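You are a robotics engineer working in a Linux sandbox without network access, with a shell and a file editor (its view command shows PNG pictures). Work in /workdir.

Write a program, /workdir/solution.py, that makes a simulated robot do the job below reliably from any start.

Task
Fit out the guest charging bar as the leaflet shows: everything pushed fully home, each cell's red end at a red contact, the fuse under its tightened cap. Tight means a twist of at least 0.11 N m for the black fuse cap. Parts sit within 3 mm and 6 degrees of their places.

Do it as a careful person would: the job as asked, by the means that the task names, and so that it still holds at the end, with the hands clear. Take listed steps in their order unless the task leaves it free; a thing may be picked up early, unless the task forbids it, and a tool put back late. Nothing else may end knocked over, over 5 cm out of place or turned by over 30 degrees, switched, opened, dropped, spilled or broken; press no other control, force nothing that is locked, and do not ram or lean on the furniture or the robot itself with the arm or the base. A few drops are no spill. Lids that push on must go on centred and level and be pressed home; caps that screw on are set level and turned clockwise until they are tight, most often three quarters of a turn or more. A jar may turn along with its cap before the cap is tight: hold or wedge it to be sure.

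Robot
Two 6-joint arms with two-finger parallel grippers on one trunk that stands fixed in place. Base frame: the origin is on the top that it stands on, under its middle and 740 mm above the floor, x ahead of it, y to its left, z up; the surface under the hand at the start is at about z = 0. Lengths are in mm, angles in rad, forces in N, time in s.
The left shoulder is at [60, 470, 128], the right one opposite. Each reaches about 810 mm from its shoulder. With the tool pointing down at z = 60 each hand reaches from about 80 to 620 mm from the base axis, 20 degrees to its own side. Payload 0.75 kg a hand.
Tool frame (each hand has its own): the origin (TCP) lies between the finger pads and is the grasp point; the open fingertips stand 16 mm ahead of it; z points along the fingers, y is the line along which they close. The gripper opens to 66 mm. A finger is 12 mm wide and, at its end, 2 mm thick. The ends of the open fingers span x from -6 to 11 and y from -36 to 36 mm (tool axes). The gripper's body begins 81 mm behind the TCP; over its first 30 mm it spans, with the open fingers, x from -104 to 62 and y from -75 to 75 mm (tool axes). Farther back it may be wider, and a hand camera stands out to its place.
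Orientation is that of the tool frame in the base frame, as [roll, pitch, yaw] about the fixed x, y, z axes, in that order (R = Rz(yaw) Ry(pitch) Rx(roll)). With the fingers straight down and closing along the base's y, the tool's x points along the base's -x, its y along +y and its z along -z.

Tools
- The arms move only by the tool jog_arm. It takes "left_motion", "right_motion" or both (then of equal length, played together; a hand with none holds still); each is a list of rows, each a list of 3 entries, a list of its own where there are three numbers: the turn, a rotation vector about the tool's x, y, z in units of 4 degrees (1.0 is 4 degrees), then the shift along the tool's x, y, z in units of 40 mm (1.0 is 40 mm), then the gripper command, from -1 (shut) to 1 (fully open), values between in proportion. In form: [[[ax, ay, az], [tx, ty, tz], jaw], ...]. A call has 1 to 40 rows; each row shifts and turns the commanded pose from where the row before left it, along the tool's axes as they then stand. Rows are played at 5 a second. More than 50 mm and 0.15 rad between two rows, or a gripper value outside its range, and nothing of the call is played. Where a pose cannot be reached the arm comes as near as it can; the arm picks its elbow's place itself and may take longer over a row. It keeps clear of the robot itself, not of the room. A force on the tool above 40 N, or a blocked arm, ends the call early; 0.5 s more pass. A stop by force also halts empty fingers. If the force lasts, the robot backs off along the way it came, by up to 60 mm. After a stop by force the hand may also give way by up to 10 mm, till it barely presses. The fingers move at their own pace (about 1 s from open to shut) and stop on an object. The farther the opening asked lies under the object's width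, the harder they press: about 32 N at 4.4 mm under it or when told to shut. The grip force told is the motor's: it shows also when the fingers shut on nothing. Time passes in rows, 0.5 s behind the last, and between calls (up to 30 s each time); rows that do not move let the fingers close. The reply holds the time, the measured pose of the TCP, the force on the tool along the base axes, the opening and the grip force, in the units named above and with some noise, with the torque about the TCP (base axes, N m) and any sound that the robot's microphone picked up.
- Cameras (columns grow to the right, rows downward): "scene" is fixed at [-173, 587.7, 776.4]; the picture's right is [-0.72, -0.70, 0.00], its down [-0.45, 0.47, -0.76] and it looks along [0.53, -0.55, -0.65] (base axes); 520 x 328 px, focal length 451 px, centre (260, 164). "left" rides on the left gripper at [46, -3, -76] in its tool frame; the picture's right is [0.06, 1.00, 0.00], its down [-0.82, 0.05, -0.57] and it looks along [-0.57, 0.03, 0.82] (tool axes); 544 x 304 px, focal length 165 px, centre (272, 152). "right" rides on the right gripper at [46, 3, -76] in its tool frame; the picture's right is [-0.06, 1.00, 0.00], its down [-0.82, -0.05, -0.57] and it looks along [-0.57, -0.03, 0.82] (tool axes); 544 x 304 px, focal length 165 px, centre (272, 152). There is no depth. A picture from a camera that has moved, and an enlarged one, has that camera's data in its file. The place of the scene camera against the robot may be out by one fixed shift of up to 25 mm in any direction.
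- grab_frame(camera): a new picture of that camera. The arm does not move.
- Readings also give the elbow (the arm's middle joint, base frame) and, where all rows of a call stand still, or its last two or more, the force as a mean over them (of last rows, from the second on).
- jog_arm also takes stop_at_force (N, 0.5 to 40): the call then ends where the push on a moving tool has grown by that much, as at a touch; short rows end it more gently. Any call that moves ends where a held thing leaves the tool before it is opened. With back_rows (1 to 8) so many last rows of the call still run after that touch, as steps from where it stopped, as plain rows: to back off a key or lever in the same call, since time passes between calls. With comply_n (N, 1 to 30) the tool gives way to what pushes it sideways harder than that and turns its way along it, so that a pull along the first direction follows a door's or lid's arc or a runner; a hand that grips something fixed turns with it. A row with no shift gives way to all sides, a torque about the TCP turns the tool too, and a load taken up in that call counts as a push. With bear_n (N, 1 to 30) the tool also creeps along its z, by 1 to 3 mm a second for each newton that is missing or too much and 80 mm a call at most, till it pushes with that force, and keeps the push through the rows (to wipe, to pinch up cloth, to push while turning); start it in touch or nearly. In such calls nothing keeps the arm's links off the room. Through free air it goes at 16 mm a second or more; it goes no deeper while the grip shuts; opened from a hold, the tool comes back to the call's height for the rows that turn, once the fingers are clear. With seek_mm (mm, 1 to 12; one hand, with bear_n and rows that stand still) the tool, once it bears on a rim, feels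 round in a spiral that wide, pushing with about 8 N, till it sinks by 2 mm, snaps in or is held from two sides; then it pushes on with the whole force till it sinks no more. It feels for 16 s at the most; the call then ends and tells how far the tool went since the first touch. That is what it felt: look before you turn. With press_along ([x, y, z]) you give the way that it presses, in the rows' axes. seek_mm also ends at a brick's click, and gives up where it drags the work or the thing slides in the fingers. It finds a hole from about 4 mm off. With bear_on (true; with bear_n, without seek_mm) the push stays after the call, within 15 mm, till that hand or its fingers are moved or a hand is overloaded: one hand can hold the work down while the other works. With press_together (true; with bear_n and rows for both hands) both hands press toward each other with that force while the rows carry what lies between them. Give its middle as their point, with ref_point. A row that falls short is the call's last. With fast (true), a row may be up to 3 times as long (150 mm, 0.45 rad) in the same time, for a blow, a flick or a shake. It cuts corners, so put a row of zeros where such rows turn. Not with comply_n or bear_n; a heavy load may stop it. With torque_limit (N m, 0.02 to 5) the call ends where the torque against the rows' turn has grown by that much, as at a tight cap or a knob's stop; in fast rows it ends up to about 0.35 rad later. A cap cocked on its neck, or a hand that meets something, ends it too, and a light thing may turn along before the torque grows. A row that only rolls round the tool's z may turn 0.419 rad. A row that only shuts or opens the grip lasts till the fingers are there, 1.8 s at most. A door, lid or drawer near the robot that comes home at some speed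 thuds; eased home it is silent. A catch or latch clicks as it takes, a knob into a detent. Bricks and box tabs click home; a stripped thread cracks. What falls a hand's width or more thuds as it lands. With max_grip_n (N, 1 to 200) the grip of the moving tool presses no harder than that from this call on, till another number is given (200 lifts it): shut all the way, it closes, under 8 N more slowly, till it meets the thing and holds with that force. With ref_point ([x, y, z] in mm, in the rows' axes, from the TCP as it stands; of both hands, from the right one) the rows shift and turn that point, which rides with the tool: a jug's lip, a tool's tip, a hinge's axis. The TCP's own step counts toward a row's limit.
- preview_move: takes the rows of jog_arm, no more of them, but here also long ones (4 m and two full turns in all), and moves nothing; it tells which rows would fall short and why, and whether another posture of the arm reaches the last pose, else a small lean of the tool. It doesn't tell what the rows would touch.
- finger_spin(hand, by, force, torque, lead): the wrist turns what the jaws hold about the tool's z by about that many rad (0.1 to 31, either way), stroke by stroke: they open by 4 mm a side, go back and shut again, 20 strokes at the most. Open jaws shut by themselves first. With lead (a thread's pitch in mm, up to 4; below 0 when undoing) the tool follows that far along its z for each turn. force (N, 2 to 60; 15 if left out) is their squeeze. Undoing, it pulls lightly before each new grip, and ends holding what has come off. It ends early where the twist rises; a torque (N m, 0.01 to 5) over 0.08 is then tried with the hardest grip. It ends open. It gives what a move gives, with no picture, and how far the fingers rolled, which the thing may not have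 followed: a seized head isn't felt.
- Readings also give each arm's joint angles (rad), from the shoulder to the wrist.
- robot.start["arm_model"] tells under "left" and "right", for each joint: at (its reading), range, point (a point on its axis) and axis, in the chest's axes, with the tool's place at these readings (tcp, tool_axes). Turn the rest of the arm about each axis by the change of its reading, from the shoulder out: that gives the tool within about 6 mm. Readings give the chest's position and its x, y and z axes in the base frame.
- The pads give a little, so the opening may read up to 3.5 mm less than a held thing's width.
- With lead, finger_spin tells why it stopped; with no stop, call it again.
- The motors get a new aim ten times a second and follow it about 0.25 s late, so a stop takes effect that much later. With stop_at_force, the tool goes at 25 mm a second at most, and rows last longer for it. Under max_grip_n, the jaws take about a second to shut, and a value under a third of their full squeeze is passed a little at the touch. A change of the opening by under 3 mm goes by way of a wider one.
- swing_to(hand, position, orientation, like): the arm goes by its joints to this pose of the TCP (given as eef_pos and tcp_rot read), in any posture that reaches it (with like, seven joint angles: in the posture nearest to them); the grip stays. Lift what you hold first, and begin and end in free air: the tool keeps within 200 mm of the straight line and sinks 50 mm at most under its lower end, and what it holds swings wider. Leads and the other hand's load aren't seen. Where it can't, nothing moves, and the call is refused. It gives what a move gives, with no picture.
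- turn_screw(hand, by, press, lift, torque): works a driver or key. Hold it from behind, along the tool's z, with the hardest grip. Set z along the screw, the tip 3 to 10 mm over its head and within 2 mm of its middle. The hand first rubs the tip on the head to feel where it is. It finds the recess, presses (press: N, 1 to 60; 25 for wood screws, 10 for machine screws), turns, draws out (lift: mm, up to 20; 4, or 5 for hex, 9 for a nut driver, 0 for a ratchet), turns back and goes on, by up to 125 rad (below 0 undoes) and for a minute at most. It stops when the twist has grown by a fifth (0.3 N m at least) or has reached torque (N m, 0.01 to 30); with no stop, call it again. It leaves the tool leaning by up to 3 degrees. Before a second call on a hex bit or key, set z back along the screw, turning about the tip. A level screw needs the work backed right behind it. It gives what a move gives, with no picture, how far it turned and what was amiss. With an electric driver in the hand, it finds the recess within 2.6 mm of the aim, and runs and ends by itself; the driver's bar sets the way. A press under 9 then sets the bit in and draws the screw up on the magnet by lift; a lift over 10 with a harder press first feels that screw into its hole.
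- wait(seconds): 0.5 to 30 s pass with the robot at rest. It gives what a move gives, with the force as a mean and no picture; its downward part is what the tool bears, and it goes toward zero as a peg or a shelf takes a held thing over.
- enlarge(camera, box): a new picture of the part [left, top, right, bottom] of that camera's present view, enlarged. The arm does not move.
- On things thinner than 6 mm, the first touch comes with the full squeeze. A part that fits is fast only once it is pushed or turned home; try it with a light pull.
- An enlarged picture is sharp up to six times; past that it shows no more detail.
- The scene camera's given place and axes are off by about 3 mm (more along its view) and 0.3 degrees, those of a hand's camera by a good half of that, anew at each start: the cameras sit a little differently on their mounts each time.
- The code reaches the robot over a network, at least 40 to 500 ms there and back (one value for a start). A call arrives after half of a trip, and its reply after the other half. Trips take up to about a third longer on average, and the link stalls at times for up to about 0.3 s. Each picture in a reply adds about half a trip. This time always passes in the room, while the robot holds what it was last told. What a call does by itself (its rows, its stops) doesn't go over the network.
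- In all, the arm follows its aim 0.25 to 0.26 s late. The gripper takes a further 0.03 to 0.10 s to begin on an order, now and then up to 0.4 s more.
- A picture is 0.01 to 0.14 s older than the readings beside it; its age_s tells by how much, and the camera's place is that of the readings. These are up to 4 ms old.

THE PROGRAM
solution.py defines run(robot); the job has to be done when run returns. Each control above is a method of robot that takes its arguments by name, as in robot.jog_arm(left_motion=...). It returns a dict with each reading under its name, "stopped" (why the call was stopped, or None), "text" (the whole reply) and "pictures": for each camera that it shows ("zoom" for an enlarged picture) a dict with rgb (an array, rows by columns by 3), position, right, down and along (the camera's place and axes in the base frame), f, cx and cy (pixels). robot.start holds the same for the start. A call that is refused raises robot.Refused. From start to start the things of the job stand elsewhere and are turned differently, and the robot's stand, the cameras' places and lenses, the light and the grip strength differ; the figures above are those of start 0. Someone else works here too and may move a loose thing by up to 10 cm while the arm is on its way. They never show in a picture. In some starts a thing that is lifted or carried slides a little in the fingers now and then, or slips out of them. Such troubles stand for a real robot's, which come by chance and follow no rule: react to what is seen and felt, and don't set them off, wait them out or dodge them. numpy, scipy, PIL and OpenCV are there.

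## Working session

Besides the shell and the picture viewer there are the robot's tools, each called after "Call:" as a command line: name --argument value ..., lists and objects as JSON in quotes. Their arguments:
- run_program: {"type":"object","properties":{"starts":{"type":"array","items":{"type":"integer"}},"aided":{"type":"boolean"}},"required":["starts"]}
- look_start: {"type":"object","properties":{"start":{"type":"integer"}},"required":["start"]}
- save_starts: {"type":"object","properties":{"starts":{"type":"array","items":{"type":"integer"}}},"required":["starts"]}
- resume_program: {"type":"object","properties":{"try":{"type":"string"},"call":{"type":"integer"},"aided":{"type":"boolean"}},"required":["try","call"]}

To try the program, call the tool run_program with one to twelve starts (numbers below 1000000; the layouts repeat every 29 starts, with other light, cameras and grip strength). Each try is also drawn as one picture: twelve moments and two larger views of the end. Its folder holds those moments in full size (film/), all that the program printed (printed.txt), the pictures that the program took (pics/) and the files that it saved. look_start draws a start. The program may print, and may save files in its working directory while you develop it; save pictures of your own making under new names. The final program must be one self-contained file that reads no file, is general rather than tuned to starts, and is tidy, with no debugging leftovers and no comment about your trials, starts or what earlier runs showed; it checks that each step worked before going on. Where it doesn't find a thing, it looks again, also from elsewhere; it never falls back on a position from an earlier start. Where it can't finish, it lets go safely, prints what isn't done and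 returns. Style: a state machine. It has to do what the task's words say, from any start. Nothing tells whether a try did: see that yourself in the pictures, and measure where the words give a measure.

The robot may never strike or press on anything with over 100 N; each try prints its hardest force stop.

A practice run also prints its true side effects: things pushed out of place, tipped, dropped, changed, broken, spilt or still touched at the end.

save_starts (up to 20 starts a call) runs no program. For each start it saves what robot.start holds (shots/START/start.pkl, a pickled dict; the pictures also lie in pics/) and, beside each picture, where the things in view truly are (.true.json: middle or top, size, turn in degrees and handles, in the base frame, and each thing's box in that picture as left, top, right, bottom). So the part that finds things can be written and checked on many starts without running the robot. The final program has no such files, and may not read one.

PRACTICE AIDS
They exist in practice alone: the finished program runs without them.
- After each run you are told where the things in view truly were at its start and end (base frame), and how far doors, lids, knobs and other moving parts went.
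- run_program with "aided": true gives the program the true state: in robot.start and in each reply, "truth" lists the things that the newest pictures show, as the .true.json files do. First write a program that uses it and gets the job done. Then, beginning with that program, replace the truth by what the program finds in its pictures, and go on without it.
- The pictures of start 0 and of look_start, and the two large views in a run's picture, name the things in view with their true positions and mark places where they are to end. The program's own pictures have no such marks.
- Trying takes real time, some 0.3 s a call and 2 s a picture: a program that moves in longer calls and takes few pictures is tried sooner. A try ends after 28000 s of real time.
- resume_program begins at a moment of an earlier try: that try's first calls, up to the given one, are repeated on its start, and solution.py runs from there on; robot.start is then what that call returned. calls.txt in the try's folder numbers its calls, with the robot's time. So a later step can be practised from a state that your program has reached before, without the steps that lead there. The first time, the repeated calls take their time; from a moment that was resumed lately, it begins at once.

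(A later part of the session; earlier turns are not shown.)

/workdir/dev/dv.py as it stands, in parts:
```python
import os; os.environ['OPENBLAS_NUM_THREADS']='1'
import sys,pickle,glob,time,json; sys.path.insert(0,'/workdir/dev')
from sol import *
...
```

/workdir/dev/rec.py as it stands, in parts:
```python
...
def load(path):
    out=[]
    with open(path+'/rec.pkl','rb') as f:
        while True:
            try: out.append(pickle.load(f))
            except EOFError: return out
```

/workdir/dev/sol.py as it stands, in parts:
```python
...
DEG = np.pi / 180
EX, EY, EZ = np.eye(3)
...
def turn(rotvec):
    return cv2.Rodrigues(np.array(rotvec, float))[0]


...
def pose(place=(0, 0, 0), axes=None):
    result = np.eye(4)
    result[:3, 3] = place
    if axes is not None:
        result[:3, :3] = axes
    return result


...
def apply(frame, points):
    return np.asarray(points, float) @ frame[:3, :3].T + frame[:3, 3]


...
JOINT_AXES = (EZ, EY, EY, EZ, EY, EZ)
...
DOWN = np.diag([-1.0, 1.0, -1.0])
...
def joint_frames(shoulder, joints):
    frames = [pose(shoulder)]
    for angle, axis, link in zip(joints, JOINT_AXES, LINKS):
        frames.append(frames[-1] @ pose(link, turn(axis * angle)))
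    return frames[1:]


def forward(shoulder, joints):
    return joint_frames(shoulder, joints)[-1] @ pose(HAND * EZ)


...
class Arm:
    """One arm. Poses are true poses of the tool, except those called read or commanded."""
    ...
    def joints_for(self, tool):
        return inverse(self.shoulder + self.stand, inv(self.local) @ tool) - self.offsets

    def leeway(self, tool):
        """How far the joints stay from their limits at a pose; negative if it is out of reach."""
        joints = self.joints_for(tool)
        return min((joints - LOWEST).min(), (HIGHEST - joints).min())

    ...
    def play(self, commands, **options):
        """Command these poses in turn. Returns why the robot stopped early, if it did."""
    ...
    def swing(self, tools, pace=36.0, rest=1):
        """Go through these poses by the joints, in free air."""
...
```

View /tmp/m.jpg

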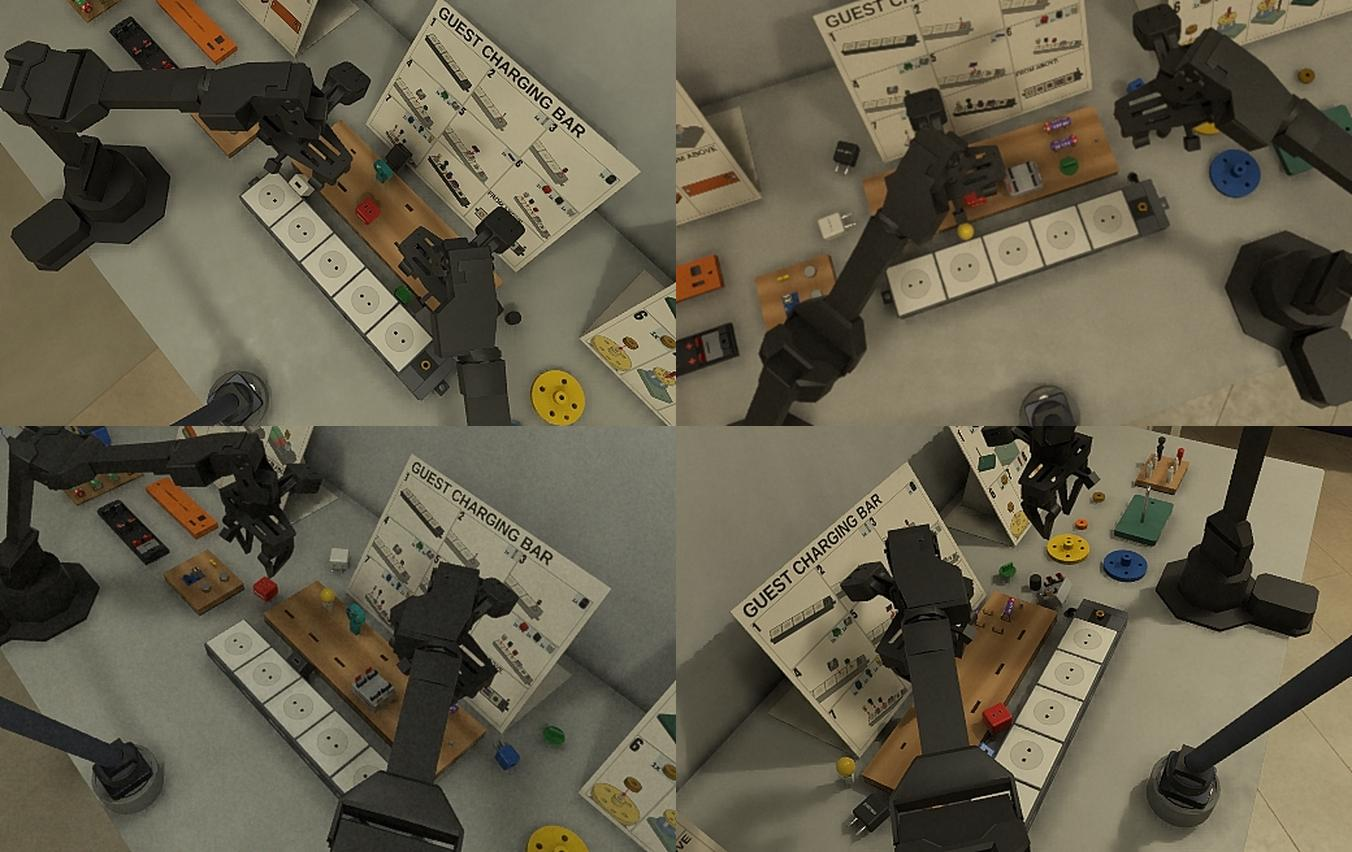

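```bash
cd /workdir && python3 - <<'E'
import json,collections
T=collections.defaultdict(dict)
for s in range(29):
  for c in ('scene','left','right'):
    for t in json.load(open(f'shots/{s}/pics/000_{c}.true.json'))['things']: T[t['name']][s]=t
fan=T['teal mini fan']
for k,v in T.items():
    if any(w in k for w in ('usb','adaptor','charger','plug','light','cell','cap','fan')) and 'leaflet' not in k: continue
    print(k,next(iter(v.values()))['size'],sorted(set((int(t['centre'][0]-fan[s]['centre'][0]+38),int(t['centre'][1]-fan[s]['centre'][1]+75),int(t['foot_top_z'][1]),int(t['yaw'])) for s,t in v.items()))[:7])
E
cat > solution.py <<'E'
import sys; sys.path.insert(0,'/workdir/dev')
from dv import *; from rec import Rec
def run(robot):
    R=Rec(robot); arms=[Arm(R,'left'),Arm(R,'right')]
    for a in arms: a.swing([pose([230,a.sign*480,280],DOWN)])
    rng=np.random.default_rng(int(abs(robot.start['left_eef_pos'][1])))
    t0=time.time()
    for a in arms:
        for n in range(10):
            while True:
                T=pose([rng.uniform(150,380),a.sign*rng.uniform(-150,380),rng.uniform(150,230)],turn(rng.normal(0,0.3,3)*[1,1,0])@turn(EZ*rng.uniform(-2,2))@DOWN)
                if a.leeway(T)>0.1 and T[2,2]<-0.8 and (T[:3,3]-200*T[:3,2])[0]<400: break
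            a.swing([T],rest=1); q=a.joints_for(T); R.put('s',a.side,'far',q,a.joints,np.zeros(6))
            sg=rng.choice([-1,1],6)
            for size,rows,rest in ((3,3,1),(0,1,0),(0.3,1,1),(-3,3,1),(-0.15,1,0),(-0.6,1,1),(0,5,0)):
                q1=q+sg*size*DEG
                a.play([forward(a.shoulder,x) for x in np.linspace(q,q1,rows+1)[1:]]+[forward(a.shoulder,q1)]*rest); q=q1
                R.put('s',a.side,size,q,a.joints,sg,R.clock)
        a.swing([pose([230,a.sign*480,280],DOWN)])
    print(time.time()-t0,R.clock)
E
```

```text
ceramic fuse [6.0, 6.0, 32.0] [(-8, -204, 36, 89), (-3, -204, 36, 89), (0, -205, 36, 90), (1, -205, 36, 90)]
orange case lid [218.0, 60.0, 17.0] [(-8, 620, 17, -90)]
power bank leaflet [420.0, 193.0, 265.0] [(196, 620, 265, -90)]
yellow disc [92.0, 92.0, 25.0] [(-24, -409, 25, -70), (-8, -430, 25, -70)]
small parts block [132.0, 110.0, 20.0] [(-101, 386, 20, -90), (-98, 385, 20, -90)]
charging bar leaflet [420.0, 193.0, 265.0] [(182, -38, 265, -90), (185, 20, 265, -90), (186, -30, 265, -91), (186, 6, 265, -89), (188, -20, 265, -91), (188, -17, 265, -91), (188, -14, 265, -92)]
thumb screw [20.0, 20.0, 24.0] [(-126, 374, 31, 90), (-124, 372, 31, 90), (-113, 354, 31, 90), (-110, 353, 31, 90), (-66, 353, 31, 90), (-61, 352, 31, 90)]
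blue disc [92.0, 92.0, 32.0] [(-154, -409, 32, -70), (-138, -430, 32, -70)]
circuit board [28.0, 42.0, 25.0] [(-112, 399, 37, -90)]
orange bearing ring [28.0, 27.0, 12.0] [(-3, -525, 12, 90)]
yellow fuse [19.0, 5.0, 18.0] [(-65, 400, 32, -90)]
```

Call:
run_program --starts '[25,44,70]'

```text
start 25: the program ran to its end; ended at 272 s after 164 calls; force stops 0; side effects: none; picture: runs/009_start25/film.png
truly, at the start (base frame, mm): ceramic fuse middle [415.0, -193.0, 20.0], turned 89.0 degrees; white usb charger middle [396.0, 202.0, 35.0], turned 89.0 degrees; black usb charger middle [394.0, 127.0, 35.0], turned 89.0 degrees; red travel adaptor middle [392.0, 52.0, 29.0], turned 89.0 degrees; silver battery charger middle [389.0, -38.0, 34.0], turned 89.0 degrees; green blanking plug middle [498.0, -314.0, 19.0], turned 131.0 degrees; yellow night light middle [359.0, 280.0, 30.0], turned -130.0 degrees; teal mini fan middle [461.0, 86.0, 55.0], turned 89.0 degrees; blue flat-pin charger middle [409.0, -253.0, 23.0], turned 167.0 degrees; purple cell middle [428.0, -134.0, 35.0], turned -91.0 degrees; purple cell middle [466.0, -135.0, 35.0], turned 89.0 degrees; black fuse cap middle [314.0, -286.0, 13.0], turned -35.0 degrees; plug block middle [421.0, 12.0, 18.0], turned -91.0 degrees; charging bar leaflet middle [623.0, -11.0, 133.0], turned -92.0 degrees; thumb screw middle [318.0, 363.0, 19.0], turned 90.0 degrees; thumb screw middle [362.0, 363.0, 19.0], turned 90.0 degrees
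truly, at the end (base frame, mm): ceramic fuse middle [415.0, -193.0, 20.0], turned 89.0 degrees; white usb charger middle [396.0, 202.0, 35.0], turned 89.0 degrees; black usb charger middle [394.0, 127.0, 35.0], turned 89.0 degrees; red travel adaptor middle [392.0, 52.0, 29.0], turned 89.0 degrees; silver battery charger middle [389.0, -38.0, 34.0], turned 89.0 degrees; green blanking plug middle [498.0, -314.0, 19.0], turned 131.0 degrees; yellow night light middle [359.0, 280.0, 30.0], turned -130.0 degrees; teal mini fan middle [461.0, 86.0, 55.0], turned 89.0 degrees; blue flat-pin charger middle [409.0, -253.0, 23.0], turned 167.0 degrees; purple cell middle [428.0, -134.0, 35.0], turned -91.0 degrees; purple cell middle [466.0, -135.0, 35.0], turned 89.0 degrees; black fuse cap middle [314.0, -286.0, 13.0], turned -35.0 degrees; circuit board middle [316.0, 409.0, 24.0], turned -90.0 degrees; blue disc middle [290.0, -420.0, 16.0], turned -70.0 degrees; thumb screw middle [318.0, 363.0, 19.0], turned 90.0 degrees; yellow fuse middle [366.0, 409.0, 23.0], turned -90.0 degrees
311.05186319351196 271.5

start 44: the program ran to its end; ended at 291 s after 164 calls; force stops 0; side effects: none; picture: runs/009_start44/film.png
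truly, at the start (base frame, mm): white usb charger middle [347.0, 59.0, 32.0], turned -67.0 degrees; black usb charger middle [398.0, 125.0, 35.0], turned 90.0 degrees; red travel adaptor middle [480.0, 267.0, 24.0], turned -160.0 degrees; silver battery charger middle [398.0, -40.0, 34.0], turned 90.0 degrees; green blanking plug middle [345.0, -146.0, 21.0], turned -172.0 degrees; yellow night light middle [395.0, 271.0, 30.0], turned -105.0 degrees; teal mini fan middle [466.0, 85.0, 55.0], turned 90.0 degrees; purple cell middle [440.0, -154.0, 35.0], turned 83.0 degrees; purple cell middle [477.0, -135.0, 35.0], turned 90.0 degrees; black fuse cap middle [353.0, -326.0, 13.0], turned 16.0 degrees; plug block middle [428.0, 10.0, 18.0], turned -90.0 degrees; thumb screw middle [318.0, 363.0, 19.0], turned 90.0 degrees; thumb screw middle [362.0, 363.0, 19.0], turned 90.0 degrees; charging bar leaflet middle [619.0, -77.0, 133.0], turned -88.0 degrees; circuit board middle [316.0, 409.0, 24.0], turned -90.0 degrees; small parts block middle [330.0, 395.0, 10.0], turned -90.0 degrees
truly, at the end (base frame, mm): white usb charger middle [347.0, 59.0, 32.0], turned -67.0 degrees; black usb charger middle [398.0, 125.0, 35.0], turned 90.0 degrees; red travel adaptor middle [480.0, 267.0, 24.0], turned -160.0 degrees; silver battery charger middle [398.0, -40.0, 34.0], turned 90.0 degrees; green blanking plug middle [345.0, -146.0, 21.0], turned -172.0 degrees; yellow night light middle [395.0, 271.0, 30.0], turned -105.0 degrees; teal mini fan middle [466.0, 85.0, 55.0], turned 90.0 degrees; blue flat-pin charger middle [466.0, 5.0, 31.0], turned 90.0 degrees; purple cell middle [440.0, -154.0, 35.0], turned 83.0 degrees; purple cell middle [477.0, -135.0, 35.0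], turned 90.0 degrees; black fuse cap middle [353.0, -326.0, 13.0], turned 16.0 degrees; circuit board middle [316.0, 409.0, 24.0], turned -90.0 degrees; blue disc middle [290.0, -420.0, 16.0], turned -70.0 degrees; thumb screw middle [318.0, 363.0, 19.0], turned 90.0 degrees; yellow fuse middle [366.0, 409.0, 23.0], turned -90.0 degrees; small parts block middle [330.0, 395.0, 10.0], turned -90.0 degrees
336.71681571006775 291.1

start 70: the program ran to its end; ended at 287 s after 164 calls; force stops 0; side effects: none; picture: runs/009_start70/film.png
truly, at the start (base frame, mm): white usb charger middle [386.0, 235.0, 13.0], turned -95.0 degrees; black usb charger middle [198.0, 229.0, 13.0], turned -162.0 degrees; red travel adaptor middle [348.0, 0.0, 29.0], turned 90.0 degrees; silver battery charger middle [348.0, -90.0, 34.0], turned 90.0 degrees; green blanking plug middle [294.0, -181.0, 14.0], turned -87.0 degrees; yellow night light middle [291.0, 175.0, 30.0], turned 19.0 degrees; teal mini fan middle [416.0, 35.0, 55.0], turned 90.0 degrees; blue flat-pin charger middle [292.0, 9.0, 23.0], turned 84.0 degrees; purple cell middle [389.0, -185.0, 35.0], turned -90.0 degrees; purple cell middle [427.0, -185.0, 35.0], turned 90.0 degrees; black fuse cap middle [397.0, -301.0, 13.0], turned 173.0 degrees; plug block middle [378.0, -40.0, 18.0], turned -90.0 degrees; charging bar leaflet middle [567.0, -57.0, 133.0], turned -92.0 degrees; yellow disc middle [370.0, -470.0, 13.0], turned -70.0 degrees; blue disc middle [240.0, -470.0, 16.0], turned -70.0 degrees; thumb screw middle [268.0, 313.0, 19.0], turned 90.0 degrees
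truly, at the end (base frame, mm): white usb charger middle [386.0, 235.0, 13.0], turned -95.0 degrees; black usb charger middle [198.0, 229.0, 13.0], turned -162.0 degrees; red travel adaptor middle [348.0, 0.0, 29.0], turned 90.0 degrees; silver battery charger middle [348.0, -90.0, 34.0], turned 90.0 degrees; green blanking plug middle [294.0, -181.0, 14.0], turned -87.0 degrees; yellow night light middle [291.0, 175.0, 30.0], turned 19.0 degrees; teal mini fan middle [416.0, 35.0, 55.0], turned 90.0 degrees; blue flat-pin charger middle [292.0, 9.0, 23.0], turned 84.0 degrees; purple cell middle [389.0, -185.0, 35.0], turned -90.0 degrees; purple cell middle [427.0, -185.0, 35.0], turned 90.0 degrees; black fuse cap middle [397.0, -301.0, 13.0], turned 173.0 degrees; blue disc middle [240.0, -470.0, 16.0], turned -70.0 degrees; battery case middle [245.0, 580.0, 11.0], turned -90.0 degrees; circuit board middle [266.0, 359.0, 24.0], turned -90.0 degrees; yellow fuse middle [316.0, 359.0, 23.0], turned -90.0 degrees; yellow disc middle [370.0, -470.0, 13.0], turned -70.0 degrees
338.7589313983917 286.4
```

```bash
cd /workdir && cat > dev/t_fr2.py <<'E'
from dv import *; import rec
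D=[]
for d in sorted(glob.glob('/workdir/runs/009*')):
    P=[x[2] for x in rec.load(d) if x[0]=='put']
    for i in range(0,len(P),8):
        g=P[i:i+8]; D.append((d,g[0][1],np.array([x[3] for x in g]),np.array([x[4] for x in g]),g[1][5]))
for d,side,qc,qm,sg in D[:2]+D[25:26]:
    print(d,side,qc[0],sg); print(((qc-qm)/DEG).T)
def levers(q):
    F=joint_frames(np.zeros(3),q); ax=[f[:3,:3]@a for f,a in zip(F,JOINT_AXES)]; o=[f[:3,3] for f in F]
    coms=[(1,(o[1]+o[2])/2),(2,(o[2]+o[3])/2),(5,apply(F[5],[0,0,90.]))]
    return np.array([[np.cross(c-o[j],-EZ)@ax[j]*(j<=k) for k,c in coms] for j in range(6)])/300
Q=np.array([x[3][1] for x in D]); E=np.array([(x[2]-x[3])/DEG for x in D]); S=np.array([x[4] for x in D])
g=(E[:,1]+E[:,4])/2; dl=(E[:,1]-E[:,4])/2*S
L=np.array([levers(q) for q in Q])
print('g mean',g.mean(0),g.std(0)); print('d mean',dl.mean(0),dl.std(0))
for k in range(1,8): print(k,((E[:,k]-g)*S).mean(0),(((E[:,k]-g)*S)/dl).mean(0),(np.abs((E[:,k]-g)*S)-dl).std(0))
for a in range(6): print(D[a*10][:2],g[a*10:a*10+10].mean(0),dl[a*10:a*10+10].mean(0))
for j in (1,2,3,4):
    A=np.c_[L[:,j],np.ones(len(L))]; c=np.linalg.lstsq(A,g[:,j],rcond=None)[0]; print(j,'g',c,(A@c-g[:,j]).std())
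    A=np.c_[abs(L[:,j]),np.ones(len(L))]; c=np.linalg.lstsq(A,dl[:,j],rcond=None)[0]; print(j,'d',c,(A@c-dl[:,j]).std())
E
cd dev; python3 t_fr2.py
```

```text
/workdir/runs/009_start25 left [-0.06 -0.06  1.94 -0.44  1.64  0.83] [-1  1  1  1 -1 -1]
[[-0.66 -0.34 -0.32 -0.36 -0.26 -0.25 -0.31 -0.33]
 [ 0.75  0.68  0.63  0.45 -1.27 -1.29 -0.98 -0.89]
 [-0.18  0.3   0.3   0.34 -0.29 -0.23 -0.53 -0.49]
 [ 0.51  0.51  0.49  0.61  0.47  0.23  0.44  0.44]
 [-0.14 -0.22 -0.27 -0.33 -0.06 -0.16 -0.18 -0.15]
 [-0.19 -0.73 -0.68 -0.67 -0.56 -0.41 -0.77 -0.79]]
/workdir/runs/009_start25 left [-0.63 -0.02  1.66  0.15  1.79  0.87] [ 1 -1  1 -1 -1 -1]
[[-0.65 -0.04 -0.07 -0.11 -0.38 -0.48 -0.38 -0.36]
 [ 0.85 -0.72 -0.72 -0.98  0.92  1.02  0.97  0.94]
 [-0.2   0.18  0.18  0.42 -0.6  -0.54 -0.39 -0.31]
 [ 0.59  0.12  0.14  0.27  0.46  0.62  0.47  0.48]
 [ 0.23  0.11  0.1  -0.17  0.5   0.49  0.3   0.25]
 [-0.37 -0.51 -0.43 -0.47 -0.15  0.02 -0.19 -0.18]]
/workdir/runs/009_start44 left [-1.43  0.59  0.99  0.22  1.44 -2.6 ] [ 1  1 -1  1 -1 -1]
[[-0.27  0.2   0.18  0.3  -0.04 -0.06 -0.01  0.02]
 [ 0.13 -0.07 -0.14 -0.17 -2.36 -2.41 -2.46 -2.39]
 [ 0.26  0.5   0.64  0.72  0.59  0.57  0.79  0.74]
 [-0.04 -0.13 -0.13 -0.26 -0.62 -0.74 -0.79 -0.79]
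 [-0.65 -0.73 -0.79 -0.85 -0.    0.26 -0.24 -0.26]
 [-0.43 -0.24 -0.28 -0.33  0.33  0.46  0.25  0.28]]
g mean [-0.04 -0.15 -0.05  0.06  0.02 -0.07] [0.28 0.45 0.26 0.42 0.2  0.36]
d mean [0.12 0.93 0.34 0.16 0.25 0.14] [0.11 0.2  0.2  0.1  0.13 0.18]
1 [0.12 0.93 0.34 0.16 0.25 0.14] [1. 1. 1. 1. 1. 1.] [0.1  0.   0.22 0.05 0.02 0.17]
2 [0.1  0.89 0.29 0.14 0.21 0.12] [0.95 0.95 0.78 1.11 0.83 1.  ] [0.12 0.06 0.24 0.07 0.06 0.19]
3 [0.11 0.87 0.32 0.19 0.27 0.12] [0.15 0.93 0.94 0.72 1.4  0.87] [0.21 0.16 0.27 0.15 0.16 0.25]
4 [-0.12 -0.93 -0.34 -0.16 -0.25 -0.14] [-1. -1. -1. -1. -1. -1.] [0.1  0.   0.22 0.05 0.02 0.17]
5 [-0.12 -0.92 -0.26 -0.17 -0.18 -0.18] [-1.61 -0.99 -0.78 -0.4  -0.21 -1.42] [0.13 0.15 0.31 0.12 0.14 0.19]
6 [-0.11 -0.93 -0.33 -0.16 -0.2  -0.16] [-2.14 -1.   -1.36  0.33  0.39 -1.27] [0.14 0.19 0.33 0.16 0.2  0.24]
7 [-0.08 -0.87 -0.26 -0.14 -0.17 -0.17] [-1.71 -0.94 -1.06  0.23  0.37 -1.44] [0.14 0.19 0.32 0.16 0.19 0.26]
('/workdir/runs/009_start25', 'left') [ 0.07 -0.08 -0.09 -0.24  0.07  0.04] [0.07 0.86 0.23 0.17 0.28 0.11]
('/workdir/runs/009_start25', 'right') [-0.   -0.04 -0.03 -0.02  0.05  0.05] [0.1  1.01 0.41 0.13 0.21 0.17]
('/workdir/runs/009_start44', 'left') [ 0.04 -0.47  0.1  -0.14 -0.09  0.1 ] [0.17 1.02 0.31 0.19 0.26 0.21]
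('/workdir/runs/009_start44', 'right') [ 0.05 -0.19  0.04 -0.    0.08 -0.1 ] [0.17 0.83 0.35 0.14 0.23 0.17]
('/workdir/runs/009_start70', 'left') [-0.31  0.28 -0.34  0.48  0.14 -0.39] [ 0.06  0.81  0.41  0.11  0.26 -0.03]
('/workdir/runs/009_start70', 'right') [-0.11 -0.42  0.02  0.26 -0.1  -0.13] [0.18 1.06 0.34 0.19 0.23 0.19]
1 g [-3.83  1.38 -0.69  0.11] 0.19065842028952995
1 d [-0.28  0.29  0.23  0.5 ] 0.12198838815177628
2 g [ 0.    5.52 -0.58 -2.19] 0.2571072303581224
2 d [ 0.   -0.39 -0.11  0.64] 0.20416465875832984
3 g [0.   0.   0.76 0.06] 0.41695382395760283
3 d [ 0.   -0.    0.73  0.11] 0.09262969876841624
4 g [ 0.    0.   -0.52  0.02] 0.20052669260370581
4 d [ 0.   -0.   -0.37  0.27] 0.13095198093920146
```

```bash
cd /workdir && cat > dev/t_fr3.py <<'E'
from dv import *; import rec
from scipy.optimize import least_squares
for d in sorted(glob.glob('/workdir/runs/008*')):
    P=[x[2] for x in rec.load(d) if x[0]=='put' and x[2][0]=='step']
    for side in ('left','right'):
        p=[x for x in P if x[1]==side]; qc=np.array([x[2] for x in p])/DEG; qm=np.array([x[3] for x in p])/DEG; qp=np.array([x[4] for x in p])/DEG
        out=[]
        for j in range(6):
            f=lambda c:np.clip(qp[:-1,j],qc[1:,j]-c[0]-c[1],qc[1:,j]-c[0]+c[1])-qp[1:,j]
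            r=least_squares(f,[(qc-qp)[:,j].mean(),0.1]); out.append([*r.x,r.fun.std(),r.fun[:14].std(),r.fun[14:].std(),(qp-qm)[:,j].std()])
        print(d,side); print(np.array(out).T)
    j=0; print(np.c_[qc[:,j]-qc[0,j],qp[:,j]-qc[0,j]].T)
    j=4; print(np.c_[qc[:,j]-qc[0,j],qp[:,j]-qc[0,j]].T)
E
cd dev; python3 t_fr3.py
```

```text
/workdir/runs/008_start25 left
[[ 0.04 -0.26  0.05 -0.2  -0.06  0.05]
 [ 0.18  0.96  0.34  0.15  0.14  0.12]
 [ 0.08  0.04  0.09  0.12  0.16  0.17]
 [ 0.09  0.04  0.09  0.12  0.12  0.19]
 [ 0.07  0.03  0.09  0.08  0.16  0.14]
 [ 0.04  0.03  0.06  0.05  0.06  0.04]]
/workdir/runs/008_start25 right
[[ 0.3  -0.2   0.14 -0.13 -0.15  0.17]
 [ 0.11  0.91  0.42  0.12  0.13  0.25]
 [ 0.07  0.05  0.14  0.11  0.13  0.13]
 [ 0.06  0.06  0.11  0.08  0.13  0.13]
 [ 0.08  0.05  0.13  0.13  0.12  0.12]
 [ 0.03  0.04  0.05  0.06  0.05  0.05]]
[[ 0.   -0.43 -0.12  0.29  0.39  0.58  0.69  0.83  0.62  0.08  0.02  0.51  0.25  0.13 -0.1  -0.59 -0.44 -0.15  0.38  0.88  0.64  0.53  0.36  0.67  0.96  0.78  0.49  0.31  0.09 -0.12]
 [-0.51 -0.55 -0.53 -0.03  0.02  0.14  0.32  0.35  0.4  -0.08 -0.08  0.1   0.    0.   -0.14 -0.73 -0.62 -0.48 -0.04  0.52  0.52  0.29  0.1   0.17  0.46  0.46  0.2  -0.02 -0.2  -0.32]]
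[[ 0.   -0.5  -0.22  0.    0.53  0.73  0.37  0.15 -0.43 -0.69 -0.44 -0.3   0.13  0.51  0.58  1.13  1.03  0.47  0.02 -0.22  0.14  0.19  0.56  0.67  0.23  0.02 -0.27 -0.4  -0.48 -1.01]
 [ 0.36  0.07 -0.03  0.04  0.7   0.65  0.62  0.43 -0.28 -0.59 -0.36 -0.17  0.21  0.71  0.85  0.87  1.11  0.74  0.36  0.09  0.04  0.16  0.59  0.69  0.57  0.43 -0.15 -0.47 -0.46 -0.69]]
/workdir/runs/008_start44 left
[[ 0.13 -0.36  0.14 -0.19 -0.2   0.13]
 [ 0.16  1.03  0.34  0.23  0.21  0.12]
 [ 0.09  0.04  0.12  0.12  0.12  0.14]
 [ 0.09  0.05  0.14  0.09  0.11  0.14]
 [ 0.09  0.03  0.1   0.14  0.11  0.13]
 [ 0.03  0.04  0.05  0.04  0.06  0.05]]
/workdir/runs/008_start44 right
[[-0.28  0.23 -0.35  0.08  0.13 -0.43]
 [ 0.15  0.89  0.36  0.08  0.2   0.17]
 [ 0.08  0.04  0.1   0.1   0.11  0.15]
 [ 0.08  0.05  0.11  0.13  0.11  0.14]
 [ 0.08  0.03  0.08  0.08  0.1   0.14]
 [ 0.05  0.04  0.04  0.05  0.06  0.05]]
[[ 0.   -0.43 -0.12  0.29  0.39  0.58  0.69  0.83  0.62  0.08  0.02  0.51  0.25  0.13 -0.1  -0.59 -0.44 -0.15  0.38  0.88  0.64  0.53  0.36  0.67  0.96  0.78  0.49  0.31  0.09 -0.12]
 [ 0.01 -0.07  0.05  0.38  0.65  0.76  0.78  0.89  0.91  0.53  0.45  0.45  0.59  0.53  0.39 -0.11 -0.11 -0.07  0.51  1.11  1.06  1.05  0.94  0.92  1.12  1.13  0.87  0.72  0.37  0.18]]
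[[ 0.   -0.5  -0.22  0.    0.53  0.73  0.37  0.15 -0.43 -0.69 -0.44 -0.3   0.13  0.51  0.58  1.13  1.03  0.47  0.02 -0.22  0.14  0.19  0.56  0.67  0.23  0.02 -0.27 -0.4  -0.48 -1.01]
 [-0.41 -0.53 -0.48 -0.44  0.25  0.26  0.39  0.01 -0.49 -0.6  -0.57 -0.45 -0.15 -0.02  0.35  0.95  0.95  0.39  0.31 -0.12 -0.12 -0.06  0.35  0.38  0.4   0.23 -0.25 -0.36 -0.47 -0.76]]
```

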